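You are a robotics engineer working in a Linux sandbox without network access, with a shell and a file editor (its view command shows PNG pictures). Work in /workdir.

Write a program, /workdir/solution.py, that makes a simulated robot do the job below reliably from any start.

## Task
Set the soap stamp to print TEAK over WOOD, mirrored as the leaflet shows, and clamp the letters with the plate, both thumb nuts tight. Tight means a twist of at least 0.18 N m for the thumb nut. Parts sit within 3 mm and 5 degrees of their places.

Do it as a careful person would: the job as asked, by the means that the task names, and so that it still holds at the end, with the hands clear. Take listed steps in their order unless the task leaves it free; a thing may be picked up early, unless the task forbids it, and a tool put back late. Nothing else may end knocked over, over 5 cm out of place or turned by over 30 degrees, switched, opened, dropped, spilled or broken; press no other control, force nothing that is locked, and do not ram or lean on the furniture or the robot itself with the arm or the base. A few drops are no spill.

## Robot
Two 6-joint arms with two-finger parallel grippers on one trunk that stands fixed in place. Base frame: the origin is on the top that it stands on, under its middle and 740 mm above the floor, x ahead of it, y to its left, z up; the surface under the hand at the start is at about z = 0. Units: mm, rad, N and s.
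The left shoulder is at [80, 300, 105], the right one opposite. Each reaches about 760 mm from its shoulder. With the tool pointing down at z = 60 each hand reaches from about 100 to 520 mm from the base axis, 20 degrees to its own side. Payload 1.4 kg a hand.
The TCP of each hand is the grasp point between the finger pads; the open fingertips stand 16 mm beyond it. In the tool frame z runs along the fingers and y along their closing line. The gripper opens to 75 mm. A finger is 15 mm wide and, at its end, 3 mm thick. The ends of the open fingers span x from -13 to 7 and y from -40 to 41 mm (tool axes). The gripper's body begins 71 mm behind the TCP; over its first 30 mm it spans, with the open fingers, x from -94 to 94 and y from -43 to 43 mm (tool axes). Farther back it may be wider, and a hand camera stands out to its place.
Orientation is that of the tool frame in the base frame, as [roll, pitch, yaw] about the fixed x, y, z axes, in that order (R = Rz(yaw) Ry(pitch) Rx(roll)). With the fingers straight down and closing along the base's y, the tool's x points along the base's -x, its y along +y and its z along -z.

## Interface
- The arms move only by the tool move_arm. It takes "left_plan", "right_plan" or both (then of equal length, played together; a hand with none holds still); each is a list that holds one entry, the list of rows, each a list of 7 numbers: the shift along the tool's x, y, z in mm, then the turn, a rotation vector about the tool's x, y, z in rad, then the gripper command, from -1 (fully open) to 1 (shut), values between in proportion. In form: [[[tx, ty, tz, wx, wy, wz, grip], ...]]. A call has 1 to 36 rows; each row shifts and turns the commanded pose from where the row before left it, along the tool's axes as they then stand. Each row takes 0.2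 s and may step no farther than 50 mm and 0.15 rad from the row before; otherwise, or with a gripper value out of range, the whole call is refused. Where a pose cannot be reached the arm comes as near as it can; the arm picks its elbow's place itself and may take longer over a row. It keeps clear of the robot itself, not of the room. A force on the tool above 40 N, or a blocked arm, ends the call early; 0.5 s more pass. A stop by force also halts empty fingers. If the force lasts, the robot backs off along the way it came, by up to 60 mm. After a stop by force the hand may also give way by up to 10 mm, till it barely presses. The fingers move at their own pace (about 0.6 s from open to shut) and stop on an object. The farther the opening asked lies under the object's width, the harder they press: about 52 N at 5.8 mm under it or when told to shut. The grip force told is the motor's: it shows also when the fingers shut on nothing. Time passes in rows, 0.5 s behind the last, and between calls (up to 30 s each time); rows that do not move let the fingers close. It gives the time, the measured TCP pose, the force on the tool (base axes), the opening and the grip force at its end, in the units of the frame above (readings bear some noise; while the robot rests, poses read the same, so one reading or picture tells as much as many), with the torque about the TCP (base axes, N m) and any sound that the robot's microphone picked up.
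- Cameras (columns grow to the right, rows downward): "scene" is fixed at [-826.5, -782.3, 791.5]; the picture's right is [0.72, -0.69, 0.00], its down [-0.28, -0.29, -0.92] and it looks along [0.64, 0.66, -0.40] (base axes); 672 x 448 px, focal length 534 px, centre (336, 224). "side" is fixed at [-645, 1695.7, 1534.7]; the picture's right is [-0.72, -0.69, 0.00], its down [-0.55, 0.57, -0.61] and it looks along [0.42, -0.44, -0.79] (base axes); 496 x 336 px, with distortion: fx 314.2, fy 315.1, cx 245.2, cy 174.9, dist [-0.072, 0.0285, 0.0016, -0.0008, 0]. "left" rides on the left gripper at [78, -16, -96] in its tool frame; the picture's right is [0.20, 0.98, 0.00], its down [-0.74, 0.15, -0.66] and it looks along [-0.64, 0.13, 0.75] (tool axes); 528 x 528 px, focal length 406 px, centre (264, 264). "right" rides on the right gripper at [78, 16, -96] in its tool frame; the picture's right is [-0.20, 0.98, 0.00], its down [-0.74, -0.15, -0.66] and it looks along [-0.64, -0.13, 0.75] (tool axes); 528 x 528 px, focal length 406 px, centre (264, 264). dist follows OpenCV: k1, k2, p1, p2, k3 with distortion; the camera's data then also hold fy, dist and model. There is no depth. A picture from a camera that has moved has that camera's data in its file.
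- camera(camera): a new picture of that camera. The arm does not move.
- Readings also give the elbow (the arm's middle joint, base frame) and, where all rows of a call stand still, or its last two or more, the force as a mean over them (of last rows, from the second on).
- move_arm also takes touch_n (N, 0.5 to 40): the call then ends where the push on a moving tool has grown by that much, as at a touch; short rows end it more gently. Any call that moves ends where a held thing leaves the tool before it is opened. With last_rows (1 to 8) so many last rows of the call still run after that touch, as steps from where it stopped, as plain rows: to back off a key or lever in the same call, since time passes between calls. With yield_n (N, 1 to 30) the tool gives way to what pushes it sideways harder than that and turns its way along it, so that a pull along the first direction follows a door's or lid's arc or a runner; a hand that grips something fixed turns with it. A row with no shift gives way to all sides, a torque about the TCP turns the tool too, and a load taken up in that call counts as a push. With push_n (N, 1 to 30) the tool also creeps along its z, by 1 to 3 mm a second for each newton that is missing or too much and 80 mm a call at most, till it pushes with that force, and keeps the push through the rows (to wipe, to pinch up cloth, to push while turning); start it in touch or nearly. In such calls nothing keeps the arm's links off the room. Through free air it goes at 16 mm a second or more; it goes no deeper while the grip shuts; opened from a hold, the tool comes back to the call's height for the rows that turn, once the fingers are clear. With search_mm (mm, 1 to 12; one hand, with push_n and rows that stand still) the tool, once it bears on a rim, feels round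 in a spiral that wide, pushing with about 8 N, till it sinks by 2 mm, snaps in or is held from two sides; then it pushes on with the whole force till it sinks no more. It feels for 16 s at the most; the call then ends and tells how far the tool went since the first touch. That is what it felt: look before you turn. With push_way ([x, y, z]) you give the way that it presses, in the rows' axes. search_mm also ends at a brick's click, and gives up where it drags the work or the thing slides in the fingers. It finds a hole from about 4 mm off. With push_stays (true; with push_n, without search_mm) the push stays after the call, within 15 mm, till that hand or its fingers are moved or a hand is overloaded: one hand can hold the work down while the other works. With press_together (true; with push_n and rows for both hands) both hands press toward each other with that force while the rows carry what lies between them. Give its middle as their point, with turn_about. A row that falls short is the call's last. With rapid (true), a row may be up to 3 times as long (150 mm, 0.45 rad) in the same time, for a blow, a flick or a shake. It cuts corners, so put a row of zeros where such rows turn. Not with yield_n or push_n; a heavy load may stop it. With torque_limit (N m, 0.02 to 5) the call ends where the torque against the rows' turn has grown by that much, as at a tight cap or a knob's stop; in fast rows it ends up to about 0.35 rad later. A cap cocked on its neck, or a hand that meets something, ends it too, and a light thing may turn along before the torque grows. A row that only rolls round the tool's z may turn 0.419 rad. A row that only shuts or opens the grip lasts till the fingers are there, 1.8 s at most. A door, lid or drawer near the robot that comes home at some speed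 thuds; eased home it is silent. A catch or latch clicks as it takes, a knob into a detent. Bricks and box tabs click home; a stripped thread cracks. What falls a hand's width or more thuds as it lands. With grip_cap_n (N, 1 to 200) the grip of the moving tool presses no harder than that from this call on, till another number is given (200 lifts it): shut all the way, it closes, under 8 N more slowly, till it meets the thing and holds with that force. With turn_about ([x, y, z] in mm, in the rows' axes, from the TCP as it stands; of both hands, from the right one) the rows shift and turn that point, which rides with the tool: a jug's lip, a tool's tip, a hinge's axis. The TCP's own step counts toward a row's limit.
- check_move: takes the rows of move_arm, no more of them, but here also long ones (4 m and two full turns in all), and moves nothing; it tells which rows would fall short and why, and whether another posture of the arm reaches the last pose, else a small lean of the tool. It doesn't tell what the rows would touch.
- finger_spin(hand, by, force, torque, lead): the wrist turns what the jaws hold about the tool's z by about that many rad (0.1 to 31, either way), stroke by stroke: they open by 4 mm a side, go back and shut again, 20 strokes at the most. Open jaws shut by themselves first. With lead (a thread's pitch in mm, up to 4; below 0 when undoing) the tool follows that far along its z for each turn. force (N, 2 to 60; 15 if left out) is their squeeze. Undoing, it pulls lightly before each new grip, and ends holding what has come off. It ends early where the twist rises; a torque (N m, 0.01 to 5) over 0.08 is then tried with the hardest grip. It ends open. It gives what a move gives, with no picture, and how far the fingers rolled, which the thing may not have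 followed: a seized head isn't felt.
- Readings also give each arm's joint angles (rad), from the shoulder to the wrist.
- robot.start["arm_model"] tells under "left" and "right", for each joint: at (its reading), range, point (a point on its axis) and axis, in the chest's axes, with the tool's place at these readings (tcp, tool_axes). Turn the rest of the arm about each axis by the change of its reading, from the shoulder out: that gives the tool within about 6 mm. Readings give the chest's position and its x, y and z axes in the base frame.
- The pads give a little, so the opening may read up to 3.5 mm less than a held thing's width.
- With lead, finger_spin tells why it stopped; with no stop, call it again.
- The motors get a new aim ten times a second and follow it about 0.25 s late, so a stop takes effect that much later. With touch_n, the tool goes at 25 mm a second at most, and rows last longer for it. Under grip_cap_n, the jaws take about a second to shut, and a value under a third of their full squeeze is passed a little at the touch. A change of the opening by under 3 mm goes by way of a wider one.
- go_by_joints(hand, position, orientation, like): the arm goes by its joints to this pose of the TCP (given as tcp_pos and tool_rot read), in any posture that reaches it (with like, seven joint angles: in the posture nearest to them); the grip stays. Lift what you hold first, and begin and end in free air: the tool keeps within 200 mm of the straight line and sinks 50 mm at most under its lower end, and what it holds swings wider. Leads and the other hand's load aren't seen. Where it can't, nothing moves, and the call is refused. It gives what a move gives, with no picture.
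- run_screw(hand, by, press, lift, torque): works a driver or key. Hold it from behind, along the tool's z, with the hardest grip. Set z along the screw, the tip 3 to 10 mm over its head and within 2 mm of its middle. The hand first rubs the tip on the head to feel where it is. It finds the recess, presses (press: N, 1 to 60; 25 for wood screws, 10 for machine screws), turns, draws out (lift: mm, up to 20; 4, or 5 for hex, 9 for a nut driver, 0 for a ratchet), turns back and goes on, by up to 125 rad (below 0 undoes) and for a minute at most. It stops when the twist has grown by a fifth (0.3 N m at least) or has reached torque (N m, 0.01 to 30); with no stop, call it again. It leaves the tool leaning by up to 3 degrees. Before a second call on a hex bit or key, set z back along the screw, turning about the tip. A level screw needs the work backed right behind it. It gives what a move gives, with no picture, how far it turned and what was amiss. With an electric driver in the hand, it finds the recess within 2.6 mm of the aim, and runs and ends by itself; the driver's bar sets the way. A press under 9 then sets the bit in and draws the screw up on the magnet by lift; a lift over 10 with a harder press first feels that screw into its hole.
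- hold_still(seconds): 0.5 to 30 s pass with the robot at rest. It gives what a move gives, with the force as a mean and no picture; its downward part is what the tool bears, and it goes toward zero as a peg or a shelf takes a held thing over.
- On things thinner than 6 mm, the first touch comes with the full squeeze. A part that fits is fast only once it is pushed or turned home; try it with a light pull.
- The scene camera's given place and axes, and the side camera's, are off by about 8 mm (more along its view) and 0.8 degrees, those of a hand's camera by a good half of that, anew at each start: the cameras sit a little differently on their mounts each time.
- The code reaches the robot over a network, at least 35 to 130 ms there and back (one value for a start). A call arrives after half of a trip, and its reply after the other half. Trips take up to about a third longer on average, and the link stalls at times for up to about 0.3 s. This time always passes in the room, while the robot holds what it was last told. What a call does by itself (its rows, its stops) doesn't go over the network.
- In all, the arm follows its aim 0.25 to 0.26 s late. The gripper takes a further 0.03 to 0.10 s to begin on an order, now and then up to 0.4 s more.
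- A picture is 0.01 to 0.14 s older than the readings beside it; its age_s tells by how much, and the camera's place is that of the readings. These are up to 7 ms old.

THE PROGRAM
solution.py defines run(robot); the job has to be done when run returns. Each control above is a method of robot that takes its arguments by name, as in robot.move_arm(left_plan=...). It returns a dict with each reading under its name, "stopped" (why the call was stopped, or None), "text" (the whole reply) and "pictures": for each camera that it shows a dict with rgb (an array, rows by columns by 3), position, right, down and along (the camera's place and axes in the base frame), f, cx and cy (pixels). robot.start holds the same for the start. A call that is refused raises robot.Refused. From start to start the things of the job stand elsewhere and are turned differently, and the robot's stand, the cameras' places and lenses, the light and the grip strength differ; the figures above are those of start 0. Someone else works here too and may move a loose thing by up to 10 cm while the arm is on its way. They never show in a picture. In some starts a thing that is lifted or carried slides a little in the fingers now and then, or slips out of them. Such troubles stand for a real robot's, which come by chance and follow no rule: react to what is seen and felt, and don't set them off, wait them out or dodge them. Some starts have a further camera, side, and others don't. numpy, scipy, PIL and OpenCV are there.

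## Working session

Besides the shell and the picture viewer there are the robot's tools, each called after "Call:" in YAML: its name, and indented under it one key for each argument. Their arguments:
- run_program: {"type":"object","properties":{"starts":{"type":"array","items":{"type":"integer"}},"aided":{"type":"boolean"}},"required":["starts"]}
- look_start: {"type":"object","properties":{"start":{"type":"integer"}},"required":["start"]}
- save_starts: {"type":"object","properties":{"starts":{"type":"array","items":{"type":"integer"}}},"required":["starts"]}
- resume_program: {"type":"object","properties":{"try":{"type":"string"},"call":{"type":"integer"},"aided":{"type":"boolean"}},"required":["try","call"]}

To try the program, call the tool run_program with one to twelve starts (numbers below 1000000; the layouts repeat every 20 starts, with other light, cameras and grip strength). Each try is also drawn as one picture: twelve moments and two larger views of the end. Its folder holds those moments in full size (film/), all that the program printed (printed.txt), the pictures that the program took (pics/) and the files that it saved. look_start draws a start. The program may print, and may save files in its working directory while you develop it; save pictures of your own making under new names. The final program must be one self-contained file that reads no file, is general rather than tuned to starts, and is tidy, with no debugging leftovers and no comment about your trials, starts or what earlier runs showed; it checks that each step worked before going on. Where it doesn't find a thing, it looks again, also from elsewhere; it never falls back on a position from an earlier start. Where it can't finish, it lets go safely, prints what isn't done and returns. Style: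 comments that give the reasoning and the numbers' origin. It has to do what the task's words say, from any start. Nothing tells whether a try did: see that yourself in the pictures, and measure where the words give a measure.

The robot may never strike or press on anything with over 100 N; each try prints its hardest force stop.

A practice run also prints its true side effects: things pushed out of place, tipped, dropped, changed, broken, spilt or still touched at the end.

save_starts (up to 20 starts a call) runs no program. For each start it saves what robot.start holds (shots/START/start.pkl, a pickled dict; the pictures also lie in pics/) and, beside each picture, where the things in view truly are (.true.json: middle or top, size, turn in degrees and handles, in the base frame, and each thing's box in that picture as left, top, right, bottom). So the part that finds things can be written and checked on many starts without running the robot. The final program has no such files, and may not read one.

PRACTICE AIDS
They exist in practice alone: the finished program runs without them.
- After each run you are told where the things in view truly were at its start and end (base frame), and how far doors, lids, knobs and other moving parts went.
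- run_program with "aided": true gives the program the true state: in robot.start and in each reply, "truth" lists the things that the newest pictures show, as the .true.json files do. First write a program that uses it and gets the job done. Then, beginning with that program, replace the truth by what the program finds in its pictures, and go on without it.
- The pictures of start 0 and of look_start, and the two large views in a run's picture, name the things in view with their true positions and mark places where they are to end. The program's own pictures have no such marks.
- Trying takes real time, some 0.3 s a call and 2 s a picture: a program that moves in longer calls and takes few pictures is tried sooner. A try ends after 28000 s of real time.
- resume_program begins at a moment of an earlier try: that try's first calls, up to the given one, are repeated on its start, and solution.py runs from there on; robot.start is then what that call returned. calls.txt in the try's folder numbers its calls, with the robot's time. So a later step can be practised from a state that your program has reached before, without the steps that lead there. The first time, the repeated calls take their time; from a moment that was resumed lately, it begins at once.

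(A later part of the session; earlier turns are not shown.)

```bash
cd /workdir; cat runs/035_start449/log.txt; grep -n "feel" runs/034_start449/log.txt | head -70; ls runs/034_start449 | head -30; cat src/h_plan.py | head -220
```

```text
[c2 p2 t880]   fit hold 0.73 128 [ 0.05 -0.02 -0.03] [-0.24 -0.05  0.03]
[c4 p2 t883]    feel [-0.83  0.25  0.08] 27.11 f [-1.33  1.48  2.4 ]
[c5 p2 t884]    feel [-1.33  0.23  0.19] 26.44 f [0.09 0.8  5.3 ]
[c7 p2 t887]    feel [-1.21  0.8   0.08] 26.86 f [-3.54  2.24  7.8 ]
[c9 p2 t890]    feel [-1.25  1.6   0.13] 26.95 f [ 0.41 -0.49  4.  ]
[c11 p2 t893]    feel [-1.33  1.68  0.14] 26.86 f [-3.44  2.04  7.5 ]
[c13 p2 t896]    feel [-1.48  1.7   0.13] 27.07 f [-0.9  -0.22  5.3 ]
[c15 p2 t899]    feel [-2.25  1.35  0.24] 27.24 f [-4.04  2.33  8.3 ]
[c17 p2 t902]    feel [-1.96  2.14  0.19] 27.07 f [-3.56  3.24  7.5 ]
[c19 p2 t905]    feel [-1.48  2.12  0.19] 27.14 f [-3.83  1.83  7.2 ]
[c21 p2 t908]    feel [-1.29  2.21  0.19] 27.35 f [-4.15  3.03  7.8 ]
[c23 p2 t911]    feel [-0.84  1.47  0.2 ] 26.97 f [-2.63  1.85  7.1 ]
[c25 p2 t914]    feel [-1.    2.01  0.19] 27.45 f [-3.85  2.63  7.9 ]
[c26 p2 t915] Traceback (most recent call last):
  File "solution.py", line 2624, in run
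    try: _run(Spy(robot))
         ~~~~^^^^^^^^^^^^
  File "solution.py", line 2639, in _run
    _body(j,a,plate,lying_flat(*holder[:3,3],yaw_of(holder)))
    ~~~~~^^^^^^^^^^^^^^^^^^^^^^^^^^^^^^^^^^^^^^^^^^^^^^^^^^^^
  File "solution.py", line 2647, in _body
    j.feel_down(a,holder)
    ~~~~~~~~~~~^^^^^^^^^^
  File "solution.py", line 2382, in feel_down
    arm.glide(tool(offset, apply(inverse(holder), arm.load[:3, 3])[2] - 3), pace=2, pressing=True)
    ~~~~~~~~~^^^^^^^^^^^^^^^^^^^^^^^^^^^^^^^^^^^^^^^^^^^^^^^^^^^^^^^^^^^^^^^^^^^^^^^^^^^^^^^^^^^^^
  File "solution.py", line 2644, in glide
    if n[0]>24: raise SystemExit('enough')
                ^^^^^^^^^^^^^^^^^^^^^^^^^^
SystemExit: enough

[c26 p2 t915] END real 666 cpu 1
calls.txt
film
film.png
pics
printed.txt
solution.py
# ----------------------------------------------------------------------------------------------
# Choosing grips, places to change the grip, and points of view
# ----------------------------------------------------------------------------------------------

STRAIGHT = 18.0         # mm that the hand comes straight along its fingers

# How the hand comes to a grip: turned off it by a skew, how wide open, and with what room to spare.
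Approach = collections.namedtuple("Approach", "skew opening room")
# How a thing is to be taken; direct tells whether that grip can bring it to its goal.
Plan = collections.namedtuple("Plan", "arm grip approach direct")


class Grips:
    """The ways to hold a shape: poses of the tool in its frame, and how much each is disliked."""

    def __init__(self, shape, width, frames, pitches, places):
        """The fingers come down in one of the frames, closing along its y and pitched about that.

        The places are those of the pads' middle, as (aside, height); the first is the best.
        """
        self.shape, self.width, self.opening = shape, width, width + 13
        self.points = hand_points(self.opening)
        pitches = sorted({sign * pitch for sign in (-1, 1) for pitch in pitches})
        choices = list(itertools.product(frames, pitches, places))
        self.places_each = len(places)
        self.dislike = np.array([abs(pitch) / 40 + np.abs(np.subtract(place, places[0])) @ (0.1, 0.2)
                                 for _, pitch, place in choices])
        self.poses = np.array([frame @ pose((aside, 0, height), turn(pitch * DEG * Y) @ DOWN) @ pose(-PAD)
                               for frame, pitch, (aside, height) in choices])
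        if width == BODY:
            self.poses = np.array([shifted(grip, min(self.too_near_foot(grip), 6) * Z) for grip in self.poses])
            self.dislike[[self.too_near_foot(grip) > 3 for grip in self.poses]] = np.inf
        self.standing = np.array([self.can_stand(grip) for grip in self.poses])
        # Where there is no room otherwise, the fingers come less wide, or askew, as a small part turns
        # into line when they close; at the last, their tips may brush the ground.
        self.approaches = [Approach(pose(), self.opening, 1.2), Approach(pose(), width + 7, 1.2)]
        if shape is not PLATE:
            skews = sorted(itertools.product((0, -15, 15, -25, 25, -34, 34), [0], (0, -22, 22)), key=norm)[1:]
            self.approaches += [Approach(turn_about(PAD, np.array(skew) * DEG), width + 16, 1.2) for skew in skews]
        self.approaches += [Approach(pose(), width + 8, room) for room in (-1, -2.5)]

    def too_near_foot(self, grip):
        """Across its foot a block is wider than its body, so there the fingers are to keep 7.5 mm off the foot."""
        x, _, z = apply(grip, self.points[:, :3]).T
        gap = np.hypot(np.maximum(np.abs(x) - BODY / 2, 0), np.maximum(z - FOOT_TOP, 0)).min()
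        return max(7.5 - gap, 0) * abs(grip[1, 1])

    def over_spot(self, grip, up=Z):
        """The tool's pose, over a spot, that lets the part come to rest with this side up.

        Tilted by over 40 degrees the hand's body would meet the ground. So the part may be let go
        on an edge, leaning by up to 0.7 of the angle at which it would topple the other way.
        """
        shape, rest = self.shape, self.shape.resting(up)
        axis = unit(np.cross((rest @ grip)[:3, 2], -Z))
        sole = np.split(shape.solids[0], 2)[0] - shape.middle
        toppling = np.arctan2((sole @ np.cross(axis, Z)).max(), -sole[0, 2]) if up[2] > 0.9 else 24 * DEG
        lean = np.clip(np.arccos(np.clip(-grip[:3, 2] @ up, -1, 1)) - 38 * DEG, 0, 0.7 * toppling)
        return shape.grounded(pose(rotation=turn(axis * lean)) @ rest) @ grip

    def can_stand(self, grip):
        return grip[2, 2] < 0.2 and clearance(placed(self.over_spot(grip), self.points)) > 1.2

    def best_holds(self, arm, costs, count):
        """So many holds of least cost, as (arm, grip, cost), each with another turn of the tool."""
        best = costs.reshape(-1, self.places_each).argmin(1) + np.arange(0, len(costs), self.places_each)
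        return [(arm, self.poses[i], costs[i]) for i in sorted(best, key=costs.item)[:count] if costs[i] < np.inf]


def spins(step, first=0):
    return [spun(pose(), yaw * DEG) for yaw in range(first, 360, step)]


# The tips go 12 mm down a block, 9 mm down a nut's wheel, across two of its flats, and 2.5 mm past
# the plate's underside, unless it lies on the board.
GRIPS = {BLOCK: Grips(BLOCK, BODY, spins(90), (0, 8, 16, 24, 34, 44, 50, 56, 62, 72, 84, 96, 110, 125, 140),
                      [(aside, 25) for aside in (0, -3, 3, -5.5, 5.5)] + [(aside, 17) for aside in (0, -4, 4)]),
         NUT: Grips(NUT, NUT_WIDTH, spins(30, 15), (0, 8, 16, 28, 40, 52, 66, 78, 90, 110, 140, 150),
                    [(1.5, 12), (0, 6)]),
         PLATE: Grips(PLATE, PLATE_SIZE[1], spins(180), (0, 8, 16), [(0, 2.5), (-8, 2.5), (8, 2.5), (0, 6.5)])}
# A block that has fallen against a wall is taken by its ends or by its foot, and laid where there is room.
BY_ENDS = Grips(BLOCK, LETTER_TOP, [side @ pose(LETTER_TOP / 2 * Z, turn(np.pi / 2 * X)) @ half
                                    for side in spins(90) for half in spins(180)],
                (0, 8, 16, 24, 34, 44, 54), [(0, 0), (0, 3), (-4, 1), (4, 1)])
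ALONG_FOOT, ACROSS_FOOT = (Grips(BLOCK, width, spins(180, yaw), (90, 100, 110, 125, 140),
                                 [(aside, FOOT_TOP / 2) for aside in (0, -3, 3)])
                           for width, yaw in ((FOOT, 0), (BODY, 90)))


def kind_of_grip(shape, grip):
    if shape is BLOCK and abs(grip[2, 1]) > 0.9:
        return BY_ENDS
    return ALONG_FOOT if shape is BLOCK and abs(grip[1, 1]) > 0.9 and apply(grip, PAD)[2] < 10 else GRIPS[shape]


def strain(arm, tools, ways):
    """Cost of coming near the joints' limits at these poses, or on the way in; infinite beyond them.

    Each of the ways makes the poses on the way from the poses at its end.
    """
    margin = np.min([arm.margin(tools)] + [arm.margin(way(tools)) for way in ways], axis=0)
    return np.where((margin > SAFE_MARGIN) & arm.keeps_off_robot(tools), 8 * np.maximum(0.2 - margin, 0), np.inf)


def drawn_back(tools):
    return tools @ pose(-STRAIGHT * Z)


def moved_by(offset):
    return lambda tools: pose(offset) @ tools


def crowding(room, points, tool, ways, needed=1.2):
    """Cost of the hand's coming near other things at this pose or on the way in."""
    least = np.inf
    for there in [tool] + [way(tool) for way in ways]:
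        least = min(least, room(placed(there, points)))
        if least < needed:
            return np.inf
    return 0.4 * max(0, 5 - least)


def turning_range(arm, tools, axis):
    """How far the wrist gets round an upright axis from these poses, and 9 mm lower: back, and clockwise."""
    step, ends = 2.5 * DEG, []
    for way in (-1, 1):
        turns = np.array([turn_about(axis, -way * i * step * Z) for i in range(1, 96)])
        free = np.isfinite(strain(arm, turns @ tools[..., None, :, :], [moved_by(-9 * Z)]))
        ends.append(way * step * np.cumprod(free, -1).sum(-1))
    return ends


class Goal:
    """Where a part is to end: frames that are as good as one another, and the way in to them."""

    def __init__(self, frames, ways, width, opening, steepest, dislike=lambda arm, tools: 0):
        self.frames, self.ways, self.opening, self.steepest = frames, ways, opening, steepest
        self.points = np.vstack([hand_points(width), hand_points(opening)])     # holding it, and letting go
        self.dislike = dislike      # any further cost of an arm's poses there

    def costs(self, arm, room, grips):
        """For each of these grips, the cost of the best frame and which one that is."""
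        tools = np.array(self.frames)[:, None] @ grips
        costs = strain(arm, tools, self.ways) + np.where(-grips[:, 2, 2] > np.cos(self.steepest), 0, np.inf)
        costs[np.isfinite(costs)] += self.dislike(arm, tools[np.isfinite(costs)])
        best = costs.argmin(0)
        costs = costs.min(0)
        for i in np.flatnonzero(np.isfinite(costs)):
            costs[i] += crowding(room, self.points, tools[best[i], i], self.ways)
        return costs, best


class Planner:
    """Plans one carry of a thing: to its goal, or to a spot from which that is nearer."""

    CHANGE = 3.0        # the cost of setting a thing down and taking it anew

    def __init__(self, arms, bench, thing, goal):
        self.arms, self.bench, self.thing, self.goal = arms, bench, thing, goal
        self.grips, self.room = GRIPS[thing.shape], bench.obstacles(thing)
        self.finals = {arm: goal.costs(arm, self.room, self.grips.poses)[0] + self.grips.dislike for arm in arms}

    def pick_costs(self, arm, grips, approach):
        frame = self.bench.settled(self.thing)
        tools, points = frame @ grips.poses @ approach.skew, hand_points(approach.opening)
        if self.thing.in_place:     # the closing fingers are not to catch its neighbours
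            points = np.vstack([points, hand_points(grips.width + 3)])
        downwards = -tools[:, 2, 2]
        costs = strain(arm, tools, [drawn_back]) + np.where(downwards > 0.5, 0.5 * (1 - downwards), np.inf)
        for i in np.flatnonzero(np.isfinite(costs)):
            costs[i] += crowding(self.room, points, tools[i], [drawn_back], approach.room)
        for side, bad in self.thing.bad_grips:
            alike = np.einsum("nij,ij->n", tools[:, :3, :3], bad[:3, :3]) > 2.9
            costs += 2.5 * alike * (side == arm.side and norm(bad[:3, 3] - frame[:3, 3]) < 50)
        # The more often it has failed, the more the choice is left to chance, so that it differs.
        failures = len(self.thing.bad_grips)
        return costs + np.random.default_rng(failures).uniform(0, 0.6 * failures, len(costs))

    def choose_grip(self):
        """A plan, or None where no hand can take the thing."""
        kinds = [self.grips] + [BY_ENDS, ACROSS_FOOT, ALONG_FOOT] * (self.thing.shape is BLOCK)
        # Any kind of grip is better than brushing the ground.
        for grips, approach in sorted(((grips, approach) for grips in kinds for approach in grips.approaches),
                                      key=lambda choice: -choice[1].room):
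            picks = {arm: self.pick_costs(arm, grips, approach) for arm in self.arms}
            totals = {arm: picks[arm] + (self.finals[arm] if grips is self.grips else np.inf) for arm in self.arms}
            arm = min(self.arms, key=lambda one: totals[one].min())
            if totals[arm].min() > self.CHANGE:
                cost, hold, _ = self.choose_spot([hold for one in self.arms
                                                  for hold in grips.best_holds(one, picks[one] + grips.dislike, 30)])
                if cost + self.CHANGE < totals[arm].min():
                    return Plan(*hold[:2], approach, False)
            if np.isfinite(totals[arm].min()):
                return Plan(arm, grips.poses[totals[arm].argmin()], approach, True)
        return None

    def onward(self, frames, grip_costs, count):
        """For a thing at each of these frames, the cost of taking it again and the tool's pose for that.

        So many of each arm's cheapest grips are tried.
        """
        holds = [hold for arm in self.arms for hold in self.grips.best_holds(arm, grip_costs[arm], count)]
        if not holds:
            return np.full(len(frames), np.inf), frames
        costs = np.array([strain(arm, frames @ grip, [drawn_back]) + cost for arm, grip, cost in holds])
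        return costs.min(0), frames @ np.array([grip for _, grip, _ in holds])[costs.argmin(0)]

    def choose_spot(self, holds):
        """The least cost of setting the thing down from one of these holds, that hold, and the tool's pose."""
        best, grips, spots = (np.inf, None, None), self.grips, self.bench.free_spots(self.thing)
        if not (holds and len(spots)):
            return best
        held = kind_of_grip(self.thing.shape, holds[0][1])
        costs, next_tools = self.onward(spots, self.finals, 6)
        # Where the goal can't be reached from a spot, a spot near one from which it can is the next best.
        good = np.unique(spots[np.isfinite(costs), :3, 3], axis=0)
        remote = np.linalg.norm(spots[:, None, :3, 3] - good, axis=-1).min(1, initial=900) / 50
        endings = [(grips.over_spot(hold[1]), hold, np.minimum(costs, 3 * self.CHANGE + remote), costs, next_tools)
                   for hold in holds if held.can_stand(hold[1])]
        if not (self.thing.upright and endings):grep: runs/034_start449/log.txt: No such file or directory
```

```bash
cd /workdir; cat src/j_steps.py; cat /tmp/r449c.py
```

```text
# ----------------------------------------------------------------------------------------------
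# The steps of the leaflet
# ----------------------------------------------------------------------------------------------

class Pocket:
    """A letter's place in the holder. All its frames are given in the holder's frame.

    The arms come to rest up to 1.5 mm off, but a pocket leaves 0.4 mm on each side of a foot. So
    a block goes in leaning: its lowest corner is put well inside the pocket, and slid into the
    pocket's corner. It leans away from the letters that are set, and by no more than lets the
    foot go all the way down.
    """

    LEAN = 7.5 * DEG
    # Places of the lowest corner count inwards from the pocket's corner. The next letter stands
    # 3.5 mm off, and the holder's top goes on for 8.6 mm beside the row.
    INSIDE, BESIDE = np.array([3, 3.8, 0]), np.array([0, -4.5, 0])
    # Each try takes the pocket to lie a little elsewhere, as the same error would stop it again.
    SHIFTS = np.array([(0, 0, 0), (1.5, 1.5, 0), (3.5, 3.5, 0), (-2, -2, 0), (3, 0, 0), (0, 3, 0), (0, 0, 0)])

    def __init__(self, letter, x, y):
        self.letter, self.seat = letter, pose((x, y, -POCKET_DEPTH))
        self.outwards = np.array([-1, np.sign(y), 0])
        self.corner = np.array([x, y, 0]) + self.outwards * np.r_[POCKET_SIZE, 0] / 2
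        self.foot_corner = self.outwards * (BODY, FOOT, 0) / 2
        self.halves = [0, np.pi] if letter == "O" else [0]
        self.block = None       # what was left here

    def leaning(self, inside, height, lean=LEAN):
        """A block's frame with its lowest corner so far inside the pocket's corner, at that height."""
        return (pose(self.corner - inside * self.outwards + height * Z, turn(lean * np.cross(Z, self.outwards)))
                @ pose(-self.foot_corner))

    def verdict(self, shot, holder):
        """1 if the picture has the letter where it belongs, -1 if it hasn't, 0 if it can't tell.

        Seen from over 24 degrees aside, a block that has not sunk in shows its letter 3 mm off.
        There a letter matches by 0.4 at most, and in its right place mostly by 0.6 or more. At
        such a slant a letter with fewer strokes may match better by 0.2.
        """
        frame = shot.seen_from_here(holder @ self.seat)
        scores = read_letter(shot, frame, shot.open_view())
        steepness = unit(inverse(frame)[:3, 3] - BODY_TOP * Z)[2]
        if not scores.any() or not np.cos(56 * DEG) < steepness < np.cos(24 * DEG):
            return 0
        score = scores[LETTERS.index(self.letter), 0]
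        dbg("note", "   letter", self.letter, score, scores.max())  #DBG
        return -1 if score < max(0.45, scores.max() - 0.22) else int(score > max(0.6, scores.max() - 0.1))


class Guesses:
    """How far a part must lie from where it was seen to belong (x, y, yaw), learnt from each try."""

    def __init__(self, *spreads):
        draws = np.random.default_rng(0).normal(size=(3000, 3)) * 1.8
        self.offsets, self.odds = draws * spreads, np.exp(-np.sqrt(1 + (draws ** 2).sum(1)) * 1.5)

    def learn(self, offset, play, passed):
        near = np.exp(-0.5 * (((self.offsets - offset) / play) ** 2).sum(1))
        self.odds *= 0.02 + near if passed else 1 - 0.85 * near

    @property
    def best(self):
        return self.offsets[self.odds.argmax()]


class Job(Worker):
    """Each step takes the goal of its part first, and raises Setback unless it has checked its work."""

    def __init__(self, robot):
        super().__init__(robot)
        self.pockets = [Pocket(*slot) for slot in SLOTS]

    def see_holder(self, arm, shot):
        """The holder's frame as this picture has it, with the arm's present error in it; or None."""
        covering = [(shot.seen_from_here(thing.frame), thing.shape) for thing in self.bench.things]
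        covering += [(shot.hand @ inverse(arm.grip), arm.held.shape)] if arm.held else []
        guess = shot.seen_from_here(self.bench.holder)
        trust = weights(2, 2, 2, 0.012, 0.012, 0.012)
        fit = fit_shape(shot, HOLDER, guess, trust, 14, shot.open_view(covering), restarts=6)
        dbg("fit", "holder", shot, HOLDER, fit, guess)  #DBG
        return shot.camera @ fit.frame if fit.share > 0.55 and fit.matched > 24 else None

    def hover(self, arm, goal):
        """Brings the part over its goal. Returns which of the goal's frames, and the holder as seen from there."""
        choice = goal.costs(arm, self.bench.obstacles(), arm.grip[None])[1][0]
        self.go(arm, goal.ways[-1](goal.frames[choice] @ arm.grip))
        shot = arm.shoot()
        self.check_hold(arm, shot, strictly=True)
        if arm.slid:
            raise Setback("it has slid too far in the fingers")
        holder = self.see_holder(arm, shot)
        return choice, self.bench.holder if holder is None else holder

    def leave_in_place(self, arm, opening, frame):
        thing = arm.held
        arm.relax()
        self.let_go(arm, opening)
        thing.frame, thing.in_place = self.bench.holder @ frame, True
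        return thing

    def views_of_holder(self, point, first=None):
        """Pictures of a place on the holder from unlike poses, each with the holder's frame in it."""
        poses = []
        for arm in [first] * (first is not None) + [None] * 4:
            arm = arm or self.face(apply(self.bench.holder, point), poses, (32, 46))
            if arm is not None:
                shot = arm.shoot()
                holder = self.see_holder(arm, shot)
                if holder is not None:
                    yield shot, holder

    # The letters

    def letter_goal(self, pocket):
        holder = self.bench.holder
        # The block comes down beside its pocket, on the side where no letter stands yet.
        frame = holder @ pocket.leaning(0, -5)
        ways = [lambda tools: holder @ pocket.seat @ inverse(frame) @ tools,
                *(moved_by(holder[:3, :3] @ (4 * Z - place * pocket.outwards))
                  for place in (pocket.INSIDE, pocket.BESIDE)),
                moved_by(15 * Z - 5 * holder[:3, 0])]
        return Goal([spun(frame, half) for half in pocket.halves], ways, BODY, BODY + 7, 26 * DEG)

    def set_letters(self):
        for _ in range(4 * len(self.pockets)):
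            empty = [pocket for pocket in self.pockets if pocket.block is None]
            if empty:
                self.persist(self.set_letter, self.letter_goal(empty[0]), empty[0])
            elif wrong := self.misplaced(self.pockets, 2):
                self.trouble = Setback("a letter has not stayed in its pocket")
                dbg("note", "SETBACK", self.trouble, [pocket.letter for pocket in wrong])  #DBG
                # A block can't lean in between two others, so the later ones come out too.
                for pocket in self.pockets[self.pockets.index(wrong[0]):][::-1]:
                    self.persist(self.take_out, self.letter_goal(pocket), pocket)
            else:
                return
        raise Failure("the letters do not stay in their pockets")

    def set_letter(self, goal, pocket):
        """Fills a pocket, unless earlier ones had to be emptied to clear the holder."""
        arm = None
        if pocket.block is None:
            so_far = self.pockets[:self.pockets.index(pocket) + 1]
            if self.trouble:
                self.clear_holder(goal, so_far)
            if any(earlier.block is None for earlier in so_far[:-1]):
                return
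            arm = self.fetch(BLOCK, goal, pocket.letter)
            for shift in pocket.SHIFTS:
                choice, holder = self.hover(arm, goal)
                if self.insert(arm, pocket, holder, pocket.halves[choice], shift):
                    break
                arm.lift(12)
            else:
                raise Setback("it does not go into its pocket")
            pocket.block = self.leave_in_place(arm, goal.opening, pocket.seat)
            arm.lift(30)
        if self.misplaced([pocket], 1, arm):
            self.take_out(goal, pocket)
            raise Setback("it does not stand right in its pocket")

    @staticmethod
    def insert(arm, pocket, holder, half, shift):
        """Feels the block's foot into its pocket. Returns whether it has sunk in."""

        def tool(inside, height, lean=pocket.LEAN):
            """The block is straightened only as far as the wrist gets."""
            tools = np.array([spun(holder @ pocket.leaning(inside, height, more), half) @ arm.grip
                              for more in np.linspace(lean, pocket.LEAN, 6)])
            return tools[np.argmax(arm.margin(tools) > 0.005)]

        def corner():
            """How far inside the lowest corner is, and how high."""
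            place = apply(inverse(holder) @ spun(arm.load, half), pocket.foot_corner)
            return (place - pocket.corner) * (Z - pocket.outwards)

        def tell(what):  #DBG
            dbg("note", "   ", what, corner(), "f", holder[:3, :3].T @ arm.force)  #DBG
        #DBG
        arm.glide(tool(pocket.BESIDE, 5), pace=5)
        tell("over")  #DBG
        for depth in np.arange(1, -15, -2.5):
            top = corner()[2]
            if top > 9:
                raise Setback("something is in its way")
            arm.glide(tool(pocket.BESIDE, depth), pace=2.5, pressing=True)
            tell("top")  #DBG
            # In free air too a joint may stick for a step, but there the force reads under 1.5 N.
            if top - corner()[2] < 1 and (arm.force[2] > 2 or corner()[2] - depth > 4.5):
                break
        # Pressed so, the top reads 1.5 mm low. The rest is mostly the picture's error along its line of sight.
        top, sight = corner()[2], apply(inverse(holder) @ arm.tool, inverse(arm.hand)[:3, 3]) - pocket.corner
        holder = holder @ pose(top * Z + 0.7 * (top + 1.5) * (sight / sight[2] - Z) - shift * pocket.outwards)
        # The sole meets the pocket's far rims when its corner is 2 mm deep. In free air the arm trails by 2 mm at most.
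        arm.glide(tool(corner(), 3.5), tool(pocket.INSIDE, 3.5), pace=3, pressing=True)
        arm.glide(tool(pocket.INSIDE, -4.6), pace=2.5, pressing=True)
        tell("touch")  #DBG
        level = corner()[2]
        for beyond in (3.5, 5.5):
            # Pressed hard while it slides, the block would turn in the fingers, or stick short of the corner.
            arm.glide(tool(pocket.INSIDE / 2, level - 0.2), tool(-beyond, level - 1.2), pace=1.5, pressing=True)
            tell("slid")  #DBG
            if arm.force[2] > 1:
                level += min(0.4 * arm.force[2], 1.5)       # the arm gives by 0.6 mm for each newton
                arm.glide(tool(-beyond, level - 1.2), pace=1, pressing=True)
                tell("eased")  #DBG
            arm.glide(tool(0.5 - beyond, level - 4), tool(2.5 - beyond, -POCKET_DEPTH - 4, pocket.LEAN / 3),
                      pace=1.5, pressing=True)
            tell("down")  #DBG
            # Pressed on the floor the corner reads 7 to 9 mm deep, and held up by a rim 4 mm at most.
            if corner()[2] < -9.8:      # it has met neither, so the top was not where it was felt
                return False
            if corner()[2] < -5.3:
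                # Left leaning it could jam. The pocket's middle is 0.4 mm inside, and the arm trails.
                arm.glide(tool(corner() + 0.8, corner()[2] - 2.5, 0), pace=1.5, pressing=True)
                tell("straight")  #DBG
                return True
            dbg("stuck", arm, holder)  #DBG
            arm.glide(tool(pocket.INSIDE / 2, level + 0.5), pace=2, pressing=True)
        return False

    def misplaced(self, pockets, enough, arm=None):
        """The pockets against whose letter two more pictures speak than for it; enough more for it settle it too."""
        tally = dict.fromkeys(pockets, 0)
        for pocket in pockets:
            views = self.views_of_holder(apply(pocket.seat, BODY_TOP * Z), arm)
            while -2 < tally[pocket] < enough and (view := next(views, None)):
                for other in pockets:
                    tally[other] += other.verdict(*view) if tally[other] < enough else 0
        return [pocket for pocket in pockets if tally[pocket] <= -2]

    def cluttered(self):
        """Whether two pictures of four show brass over the pockets that is no part of a set letter.

        The letters' edges leave 10 mm2 at most; a block that is mostly hidden by them shows 30 or more.
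        """
        space, verdicts = prism_corners(rectangle(0, 0, 6 * PITCH, PLATE_SIZE[1] + 6), 0, LETTER_TOP), []
        for shot, holder in self.views_of_holder(np.zeros(3)):
            self.bench.take_in(shot, shot.open_view())
            frame = shot.seen_from_here(holder)
            view = shot.open_view([(frame @ pocket.seat, BLOCK) for pocket in self.pockets if pocket.block])
            view &= shot.open_view([(shot.seen_from_here(thing.frame), BLOCK) for thing in self.bench.loose(BLOCK)
                                    if not self.bench.over_holder(thing.middle)], 13)
            brass = np.uint8(evidence_of(shot, "brass", view) > 0.5) & shot.paint(shot.blank(), frame, [space])
            pixels = cv2.morphologyEx(brass, cv2.MORPH_OPEN, np.ones((3, 3), np.uint8)).sum()
            verdicts.append(pixels * (frame[2, 3] / shot.focal) ** 2 > 20)
            dbg("note", "   clutter", pixels * (frame[2, 3] / shot.focal) ** 2)  #DBG
            if verdicts.count(True) == 2 or verdicts.count(False) == 3:
                break
        return verdicts.count(True) == 2

    def clear_holder(self, goal, pockets):
        """Sets aside any block that has fallen on the holder while these pockets were being filled.

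        Among the letters it may not be made out, or leave no room for the fingers. Then the pockets are
        emptied, from the one that it was meant for backwards; twice over, as it may be in the way of that.
        """
        for pocket in pockets[::-1] * 2:
            for _ in range(3):
                fallen = self.fallen_on_holder(BLOCK)
                if fallen is None:
                    break
                with contextlib.suppress(Setback):
                    self.take(fallen, self.plan_for(fallen, goal))
                for arm in self.arms:
                    self.empty(arm, goal)
            if not self.cluttered():
                break
            dbg("note", "CLEARING", pocket.letter)  #DBG
            for thing in self.bench.loose(BLOCK):
                if self.bench.over_holder(thing.middle):
                    self.bench.things.remove(thing)
            if pocket.block is None:
                pocket.block = Thing(BLOCK, self.bench.holder @ pocket.seat, in_place=True)
                self.bench.things.append(pocket.block)
            self.take_out(self.letter_goal(pocket), pocket)
            self.bench.search_anew(self.bench.holder[:3, 3])
        self.trouble = None

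    def take_out(self, goal, pocket):
        """Sets aside what was left in a pocket, to be read anew. Among the others it can't be made
        out, so it is taken where it was left, at a height between the pocket's floor and its rim."""
        block, pocket.block = pocket.block, None
        if block is None:
            return
        block.frame, block.bad_grips = shifted(block.frame, POCKET_DEPTH / 2 * Z), []
        for _ in range(3):
            if block in self.bench.things:
                with contextlib.suppress(Setback):
                    plan = self.plan_for(block, goal)
                    plan.arm.set_opening(plan.approach.opening)
                    self.go(plan.arm, drawn_back(block.frame @ plan.grip @ plan.approach.skew))
                    self.grasp(block, plan)
        if block in self.bench.things:      # it has fallen over
            self.bench.things.remove(block)
            self.bench.search_anew(block.middle)
        block.in_place = False
        block.votes *= 0.9 * SURE / max(block.lead, SURE)
        for arm in self.arms:
            self.empty(arm, goal)

    # The plate

    def plate_goal(self):
        # The fingertips stand 2.5 mm under the plate, and so meet the holder first.
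        return Goal([spun(shifted(self.bench.holder, 5 * Z), half) for half in (0, np.pi)], [moved_by(35 * Z)],
                    PLATE_SIZE[1], PLATE_SIZE[1] + 8, 20 * DEG)

    def set_plate(self, goal):
        plate = self.seek(PLATE)
        plan = self.plan_for(plate, goal)
        arm, grip = plan.arm, plan.grip
        # The plate will hide the holder. So the hand first looks at it from where it is to come back to.
        half = (0, np.pi)[arm.margin(np.array(goal.frames) @ grip).argmax()]
        joints = arm.joints_for(spun(self.bench.holder, half) @ grip)
        self.go(arm, arm.tool_at(arm.raised(joints, arm.outline(), 90)[-1]))
        arm.set_opening(FULL_OPENING)
        holder = self.see_holder(arm, arm.shoot())
        holder = spun(self.bench.holder if holder is None else holder, half)
        self.take(plate, plan)
        self.go(arm, shifted(holder, 36 * Z) @ arm.grip)
        self.feel_down(arm, lying_flat(*holder[:3, 3], yaw_of(holder)))
        self.leave_in_place(arm, goal.opening, pose(PLATE_SEAT * Z))
        arm.lift(40)
        for shot, holder in self.views_of_holder(np.zeros(3), arm):
            seat = shot.seen_from_here(shifted(holder, PLATE_SEAT * Z))
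            view = shot.open_view([(shot.seen_from_here(thing.frame), BLOCK) for thing in self.bench.all(BLOCK)])
            fit = fit_shape(shot, PLATE, seat, weights(1, 1, 4, 0.03, 0.03, 0.01), 8, view, restarts=4)
            dbg("fit", "seated", shot, PLATE, fit, seat)  #DBG
            # Caught on a stud or on the letters, an end of it would be 14 mm higher.
            if fit.share > 0.55 and np.abs(apply(inverse(seat) @ fit.frame, PLATE.corners) - PLATE.corners).max() < 6:
                return
        plate.in_place = False
        raise Setback("it does not lie flat on the letters' feet")

    def feel_down(self, arm, holder):
        """Lowers the plate over the letters and then the studs, by steps of 3 mm: about 6 N at most.

        Where it doesn't sink, it is lifted a little and tried at the likeliest place that is left.
        """
        guesses, passed, offset = Guesses(0.8, 0.8, 0.25 * DEG), False, np.zeros(3)
        over_letters, over_studs = np.array([1.2, 0.65, 0.8 * DEG]), np.array([0.55, 0.55, 0.35 * DEG])

        def measure():
            there = inverse(holder) @ arm.load
            return np.r_[there[:2, 3], yaw_of(there)], there[2, 3] + abs(there[2, 0]) * STUD_X

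        def tool(offset, height):
            return holder @ lying_flat(*offset[:2], height, offset[2]) @ arm.grip

        self.check_hold(arm, arm.shoot(), strictly=True)
        arm.glide(tool(offset, 29.5), pace=3)
        for _ in range(60):
            _, before = measure()
            arm.glide(tool(offset, apply(inverse(holder), arm.load[:3, 3])[2] - 3), pace=2, pressing=True)
            if before < STUD_TOP + 3:       # where only one end bears, the plate tips in the fingers
                self.measure_hold(arm, arm.shoot())
            at, height = measure()
            dbg("note", "   feel", at * (1, 1, 1 / DEG), height, "f", holder[:3, :3].T @ arm.force)  #DBG
            if height < 8:
                arm.glide(tool(at, 2), pace=2, pressing=True)
                return
            if not passed and height < 21:
                passed = True
                guesses.learn(at, over_letters, True)
                offset = guesses.best
            if before - height < 1.2:
                guesses.learn(at, over_studs if passed else over_letters, False)
                offset = guesses.best
                arm.glide(tool(at, height + 1.8), tool(offset, height + 1.8), tool(offset, height + 0.8),
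                          pace=2, pressing=True)
        arm.glide(tool(at, 36), pace=3)
        raise Setback("it does not go down over the letters and studs")

    # The thumb nuts

    def nut_goal(self, side):
        top = self.bench.holder @ pose((side * STUD_X, 0, STUD_TOP))

        def dislike(arm, tools):
            """A stroke has to be a flat long, with 5 degrees to spare, and long ones are fewer.
            Only from beyond the holder's end does the camera see that end past the plate."""
            back, forth = turning_range(arm, tools, top[:3, 3])
            flats = (forth - back - 4.9 * DEG) // FLAT
            from_beyond = side * tools[:, :3, 0] @ top[:3, 0]
            return np.where(flats > 0, 3 / np.maximum(flats, 1), np.inf) + 0.7 * (1 - from_beyond)

        return Goal([spun(top, flat * FLAT) for flat in range(12)], [moved_by(22 * Z)], NUT_WIDTH, NUT_OPENING,
                    4 * DEG, dislike)

    def set_nut(self, goal, side):
        arm = self.fetch(NUT, goal)
        for spread in (0.6, 0.9, 1.3):
            choice, holder = self.hover(arm, goal)
            top = lying_flat(*apply(holder, (side * STUD_X, 0, STUD_TOP)), yaw_of(goal.frames[choice]))
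            if self.find_stud(arm, top, Guesses(spread, spread, 0)):
                break
            arm.lift(10)
        else:
            raise Setback("it does not find the stud")
        turned = self.wind(arm, NUT_TURNS * 1.5)
        # Tight over 2.5 mm too early, it is cocked on the thread; never tight, it has not taken hold.
        if not NUT_TURNS - 5 * np.pi < turned < NUT_TURNS * 1.5:
            self.wind(arm, -min(turned, NUT_TURNS) - np.pi)
            arm.lift(12)
            raise Setback("it does not run down the thread")
        self.leave_in_place(arm, NUT_OPENING, pose((side * STUD_X, 0, PLATE_SEAT + PLATE_SIZE[2])))

    @staticmethod
    def find_stud(arm, top, guesses):
        """Taps the nut on the stud's end till it sinks on, which is by 2 mm. Dragged, it would turn in the fingers."""

        def tap(offset, depth):
            here = apply(inverse(top), arm.load[:3, 3])
            clear = max(here[2], depth + 6)
            arm.glide(*[top @ pose(point) @ arm.grip for point in ((*here[:2], clear), (*offset, clear))], pace=3)
            arm.glide(top @ pose((*offset, depth)) @ arm.grip, pace=2, pressing=True)
            return apply(inverse(top), arm.load[:3, 3])

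        # Well off the middle the collar surely lands on the stud, which tells the height of its end.
        touches = [tap((4.5, 0), -4.5)[2]]
        for _ in range(22):
            at = tap(guesses.best[:2], max(touches[-3:]) - 3.6)
            dbg("note", "   stud", touches[-1], at, "f", arm.force)  #DBG
            if at[2] < np.median(touches[-3:]) - 1.25:
                return True
            touches.append(at[2])
            guesses.learn(np.r_[at[:2], 0], np.array([0.5, 0.5, 1]), False)
        return False

    def wind(self, arm, angle):
        """Turns the nut stroke by stroke, by that angle (clockwise) or till it is tight. Returns how far."""
        axis, start, sense = arm.load[:3, 3], arm.tool, np.sign(angle)

        def tool(spin, sink=0.0):
            return shifted(turn_about(axis, -sense * spin * Z) @ start, -sink * Z)

        def stroke(end, pressed, **options):
            sink = sense * min(turned, NUT_TURNS) * THREAD / (2 * np.pi) + pressed
            spins = np.linspace(at, end, 2 + int(abs(end - at) / 0.1))[1:]
            return arm.glide(*[tool(spin, sink) for spin in spins], **options)

        # A stroke is so many flats long, so that the fingers meet two flats again, and keeps off the wrist's limits.
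        back, forth = sorted(sense * end for end in turning_range(arm, start, axis))
        length = FLAT * max((forth - back) // FLAT, 1)
        last = max((back + forth + length) / 2, 0)
        first = last - length
        at, turned, played_out = 0.0, 0.0, False
        for _ in range(130):
            # The wrist may come to rest some degrees short, so a stroke is over once it is played to its end.
            if played_out or at > last - 0.05:
                arm.set_opening(NUT_OPENING)
                stroke(first, 0, pace=42, torque_limit=2)
                arm.set_opening(0)
                at = first
                if not arm.closed_on(NUT_WIDTH):
                    arm.held = None
                    self.let_go(arm, NUT_OPENING)
                    self.bench.search_anew(axis)
                    raise Setback("the nut has fallen off the stud")
            # Till the thread has taken hold, the nut is pressed down. The hand stops a quarter of a
            # second late, so the last turn is made slowly.
            slow = sense > 0 and turned > NUT_TURNS - 0.9
            end = last if slow or sense < 0 else min(last, at + NUT_TURNS - 0.6 - turned)
            stopped = stroke(end, 2 * (sense > 0 and turned < 5), pace=18 if slow else 42, pressing=True,
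                             torque_limit=TIGHT if sense > 0 else 1.5)
            tight = stopped and sense > 0 and self.stands_twist(arm)
            now = min(np.linspace(at, end, 300), key=lambda spin: norm(difference(tool(spin), arm.tool)[3:]))
            at, turned, played_out = now, turned + now - at, end == last and not stopped
            dbg("note", "   stroke", turned, stopped, arm.width, arm.torque)  #DBG
            if tight or turned > abs(angle):
                return turned
        raise Failure("a thumb nut does not turn")

    @staticmethod
    def stands_twist(arm):
        """Whether the nut holds the wrist back by 2 degrees, which takes 0.24 N m. A free one trails by under 1."""
        arm.aim = arm.reading       # after a stop on the torque, that is the command
        arm.send([[0, 0, 0, 0, 0, DEG, arm.order]] * 4 + [[0] * 6 + [arm.order]] * 2, pressing=True)
        dbg("note", "   twist", difference(arm.reading, arm.aim) * (1, 1, 1, 57.3, 57.3, 57.3), arm.torque, arm.force, arm.width)  #DBG
        return difference(arm.reading, arm.aim)[5] > 2 * DEG

    # The whole

    def work(self):
        self.survey()
        dbg("state", self, "survey")  #DBG
        self.set_letters()
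        dbg("state", self, "letters")  #DBG
        self.persist(self.set_plate, self.plate_goal())
        dbg("state", self, "plate")  #DBG
        for side in (-1, 1):
            self.persist(self.set_nut, self.nut_goal(side), side)

    def undone(self):
        in_place = [thing.shape for thing in self.bench.things if thing.in_place]
        return ([f"letter {pocket.letter}" for pocket in self.pockets if pocket.block is None]
                + ["plate"] * (PLATE not in in_place) + ["thumb nut"] * (2 - in_place.count(NUT)))


def run(robot):
    job = Job(robot)
    try:
        job.work()
    except (Failure, Setback) as trouble:
        print(f"Not done: {', '.join(job.undone())}. The first of these failed, as {trouble}.")
    job.withdraw()
__name__='x';exec(open('/tmp/r449b.py').read())
plate=b.all(PLATE)[0];b.things.remove(plate);a.held=plate;s=shoot(-1,56.5);a.grip=a.first_grip=pickle.load(open('/tmp/g449.pkl','rb'))
pl=Planner(j.arms,b,plate,j.plate_goal());print(pl.choose_spot([(a,a.grip,0.0)])[0])
G=GRIPS[PLATE];print('can_stand',G.can_stand(a.grip),clearance(placed(G.over_spot(a.grip),G.points)),'upright',plate.upright)
for sp in b.free_spots(plate):
    t=sp@G.over_spot(a.grip);print(a.margin(t),np.degrees(a.joints_for(t)),strain(a,t[None],[drawn_back,moved_by(15*Z)]),pl.room(placed(t,G.points)))
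print([ (t.shape.colour,t.middle.round()) for t in b.things if not t.in_place])
```

```bash
cd /workdir; cat src/g_arm.py | sed -n 1,330p
```

```text
# ----------------------------------------------------------------------------------------------
# An arm
# ----------------------------------------------------------------------------------------------

TRAVEL_HEIGHT = 72.0        # for the lowest point in the hand: the set letters reach up to 53 mm
PAD = np.array([-1.5, 0.0, 11.0])       # middle of the part of the pads that grips, in the tool's frame
SAFE_MARGIN = 0.035         # rad from a joint's limit; the commanded pose is known to about 0.01

# Where an arm truly is differs from its readings by offsets of the six joints, a nudge of the tool
# and a nudge of the whole arm. Gravity bends the shoulder down and tips the trunk a little.
USUAL_ERRORS = np.r_[0, 0.015, 0, 0, 0, 0, 1.3, 0, -1.5, 0, 0, 0, 0, 0, 0, 0, -0.014, 0]
ERROR_SPREADS = np.r_[[0.025] * 6, [0.8] * 3, [0.003] * 3, 5, 3, 2, 0.005, 0.01, 0.015]


class Setback(Exception):
    """A step went wrong, but can be begun anew."""


class Arm:
    """Poses are true ones, as well as the calibration knows them, unless they are called readings."""

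    def __init__(self, robot, side, bench):
        self.robot, self.side, self.bench = robot, side, bench
        self.errors = USUAL_ERRORS
        self.hand, self.white = inverse(MOUNT[side]), np.ones(3)
        self.order = -1.0                   # the gripper's command
        self.held, self.grip = None, None   # the thing in the hand, and the tool's pose in its frame
        self.first_grip = None              # that pose as the fingers closed
        self.take_readings(robot.start)
        self.aim = self.reading             # the reading that the present command should give
        self.astray = False                 # whether the last move ended far from its aim
        self.open_shot = None               # any picture with the fingers open

    def take_readings(self, reply):
        position, angles = reply[self.side + "_tcp_pos"], reply[self.side + "_tool_rot"]
        self.reading = pose(position, Rotation.from_euler("xyz", angles).as_matrix())
        self.width = reply[self.side + "_width"]
        self.force = np.array(reply[self.side + "_ft_force"])
        self.torque = np.array(reply[self.side + "_torque"])  #DBG

    def tool_at(self, joints, errors=None):
        errors = self.errors if errors is None else errors
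        return nudged(nudged(np.eye(4), errors[12:]) @ forward(self.side, joints + errors[:6]), errors[6:12])

    def joints_for(self, tools):
        of_tool, of_arm = (inverse(nudged(np.eye(4), nudge)) for nudge in (self.errors[6:12], self.errors[12:]))
        return backward(self.side, of_arm @ tools @ of_tool) - self.errors[:6]

    @property
    def joints(self):
        return backward(self.side, self.reading)

    @property
    def tool(self):
        return self.tool_at(self.joints)

    @property
    def load(self):
        """The frame of the thing in the hand."""
        return self.tool @ inverse(self.grip)

    @property
    def dropped(self):
        return self.held is not None and self.width < 6

    def closed_on(self, width):
        """The pads give: the opening may read up to 3.5 mm less than the width."""
        return -4.5 < self.width - width < 2

    @property
    def slid(self):
        """Whether the thing has moved so far in the fingers that it has to be taken anew."""
        return (norm(apply(self.grip, PAD) - apply(self.first_grip, PAD)) > 5.5
                or norm(difference(self.grip, self.first_grip)[3:]) > 14 * DEG)

    def margin(self, tools):
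        joints = self.joints_for(tools)
        return np.minimum(joints - LOWEST, HIGHEST - joints).min(-1)

    def keeps_off_robot(self, tools):
        """Whether the forearm stays clear of the mast, and the hand of the other arm."""
        other = BASE[self.side][:2] * (1, -1)
        wrists = tools[..., :3, 3] - tools[..., :3, :3] @ WRIST_TO_TCP
        room = np.minimum(*(np.linalg.norm(place[..., :2] - other, axis=-1) for place in (wrists, tools[..., :3, 3])))
        return (room > 220) & (self.joints_for(tools)[..., 0] < 80 * DEG)

    def outline(self, opening=None):
        """The points of the hand and of what it holds, in the tool's frame."""
        points = hand_points(self.width if opening is None else opening)
        if self.held is None:
            return points
        load = apply(inverse(self.grip), np.vstack([self.held.shape.corners, self.held.shape.edges[::5, :3]]))
        return np.vstack([points, np.c_[load, np.zeros(len(load))]])

    # Pictures

    def shoot(self):
        shot = Shot(self.robot.camera(camera=self.side)["pictures"][self.side], self.side, self.width, self.white)
        self.reading = shot.reading @ inverse(MOUNT[self.side])
        self.place_camera(shot)
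        return shot

    def place_camera(self, shot):
        shot.hand = self.hand
        shot.joints = backward(self.side, shot.reading @ inverse(MOUNT[self.side]))
        shot.camera = self.tool_at(shot.joints) @ inverse(self.hand)

    # Moves

    def send(self, rows, pressing=False, **options):
        """Plays rows, 36 to a call. Returns the last reply; its "stopped" tells of an early end."""
        for start in range(0, len(rows), 36):
            part = [[float(value) for value in row] for row in rows[start:start + 36]]
            try:
                reply = self.robot.move_arm(**{self.side + "_plan": [part]}, **options)
            except self.robot.Refused as refusal:
                raise Setback(refusal) from refusal
            self.take_readings(reply)
            way = [self.aim]
            for row in part:
                way += [nudged(way[-1], np.array(row[:6]) * share) for share in np.linspace(0, 1, 9)[1:]]
            if reply["stopped"]:    # the command stays on the rows' line, as far as the tool got
                self.aim = min(way, key=lambda there: norm(difference(there, self.reading) * (1, 1, 1, 300, 300, 300)))
                break
            self.aim = way[-1]
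        # The soft joints come to rest about 1 mm off at random, and more with a load. So the aim
        # is drawn only part of the way to where they rest, unless the arm has found its own way.
        lag = difference(self.aim, self.reading)
        dbg("lag", self, lag, reply)  #DBG
        self.astray = norm(lag[:3]) > 14 or norm(lag[3:]) > 0.07
        self.aim = nudged(self.aim, lag * (1 if self.astray else 0 if pressing else 0.4))
        return reply

    def rows_through(self, readings, pace):
        """Rows from the commanded pose through these poses, slower at both ends. Pace is in mm a row."""
        poses = [self.aim, *readings]
        steps = [difference(a, b) for a, b in zip(poses, poses[1:])]
        lengths = np.r_[0, np.cumsum([max(norm(s[:3]), 300 * norm(s[3:]), 1e-6) for s in steps])]
        marks = [0.0]
        while marks[-1] < lengths[-1]:
            marks.append(marks[-1] + min(pace, 6 + 0.7 * marks[-1], 4 + 0.45 * (lengths[-1] - marks[-1])))
        rows, here = [], self.aim
        for mark in np.array(marks[1:]) * lengths[-1] / marks[-1]:
            i = min(np.searchsorted(lengths, mark, side="right"), len(steps)) - 1
            there = nudged(poses[i], steps[i] * (mark - lengths[i]) / (lengths[i + 1] - lengths[i]))
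            rows.append([*difference(here, there), self.order])
            here = there
        return rows

    def glide(self, *tools, pace=12.0, **options):
        """A short move in straight lines. Returns whether it ended at a limit of the torque."""
        if self.margin(np.array(tools)).min() < 0:
            raise Setback("that pose is out of reach")
        rows = self.rows_through([forward(self.side, self.joints_for(tool)) for tool in tools], pace)
        stopped = self.send(rows + [[0] * 6 + [self.order]], **options)["stopped"]
        if stopped and ("torque_limit" not in options or self.dropped):
            raise Setback(stopped)
        return bool(stopped)

    def lift(self, height):
        points = np.zeros((1, 4))
        way = self.raised(self.joints, points, self.tool[2, 3] + height)
        self.send(self.rows_through([forward(self.side, joints) for joints in way[1:]], 12) + [[0] * 6 + [self.order]])
        if self.dropped:
            raise Setback("it has slipped out of the fingers")

    def relax(self):
        """Takes the command back to where the tool is, so that it presses on nothing."""
        self.glide(self.tool, pace=4, pressing=True)

    def order_opening(self, opening):
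        """The fingers go to that opening during the next move."""
        self.order = float(np.clip(1 - opening / (FULL_OPENING / 2), -1, 1))

    def set_opening(self, opening):
        self.order_opening(opening)
        self.send([[0] * 6 + [self.order]], pressing=True)

    def raised(self, joints, points, height=TRAVEL_HEIGHT):
        """Joint angles step by step up to that height: straight up, or else from the shoulder."""
        way = [joints]
        while len(way) < 40:
            tool = self.tool_at(way[-1])
            lacking = height - clearance(placed(tool, points))
            if lacking < 1:
                break
            higher = shifted(tool, min(lacking, 8) * Z)
            straight = self.margin(higher) > SAFE_MARGIN
            way.append(self.joints_for(higher) if straight else way[-1] - (0, 0.015, 0, 0, 0, 0))
        return way

    def route(self, goal, opening=None):
        """Joint angles up, over and down to the goal that keep off all known things, or None."""
        points, room = self.outline(opening), self.bench.obstacles(self.held)
        # For a short way with a small turn there is no need to go up first.
        far = norm((goal - self.tool)[:2, 3]) > 45 or norm(difference(self.tool, goal)[3:]) > 0.3
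        height = TRAVEL_HEIGHT if far else 0
        up, down = self.raised(self.joints, points, height), self.raised(self.joints_for(goal), points, height)[::-1]

        def room_at(joints):
            return room(placed(self.tool_at(joints), points))

        def drawn_in(joints, radius):
            middle = backward(self.side, pose(BASE[self.side] + (radius, 0, 50), DOWN))
            return np.r_[joints[0], middle[1:5], joints[5]]

        if min(map(room_at, down)) < min(1.0, room_at(down[-1]) - 1):
            return None
        needed = min(10, room_at(up[-1]) - 1, room_at(down[0]) - 1)
        detours = [[]] + [[drawn_in(joints, radius) for joints in ends] for radius in (300, 230, 150)
                          for ends in ([down[0]], [up[-1]], [up[-1], down[0]])]
        for detour in detours:
            corners, over = [up[-1], *detour, down[0]], []
            for a, b in zip(corners, corners[1:]):
                over += [self.raised(joints, points, height)[-1]
                         for joints in np.linspace(a, b, 2 + int(np.abs(b - a).max() / 0.05))[1:]]
            if all(room_at(joints) > needed for joints in over):
                return up[1:] + over + down[1:]
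        return None

    def travel(self, goal, opening=None):
        way = self.route(goal, opening) if self.margin(goal) > 0 else None
        if way is None:
            raise Setback("there is no free way")
        rows = self.rows_through([forward(self.side, joints) for joints in way], 42.0 if self.held is None else 30.0)
        reply = self.send(rows + [[0] * 6 + [self.order]] * 2)
        if reply["stopped"] or self.astray:
            raise Setback(reply["stopped"] or "the arm does not get there")

    def facing(self, azimuth, radius, height):
        """Fingers down, by the readings, at a place round the arm's base. The azimuth counts inwards."""
        swing = turn(HANDED[self.side] * azimuth * DEG * Z)
        reading = pose(BASE[self.side] * (1, 1, 0) + swing @ (radius, 0, height), swing @ DOWN)
        return self.tool_at(backward(self.side, reading))

    def park(self):
        """Out of the other arm's way, and clear of the work and of the wall."""
        room, points = self.bench.obstacles(), hand_points(FULL_OPENING)
        goal = max((self.facing(azimuth, 170, 160) for azimuth in (-40, -20, 0)),
                   key=lambda tool: min(10, room(placed(tool, points))))
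        if norm(self.tool[:3, 3] - goal[:3, 3]) > 40:
            self.travel(goal)
```

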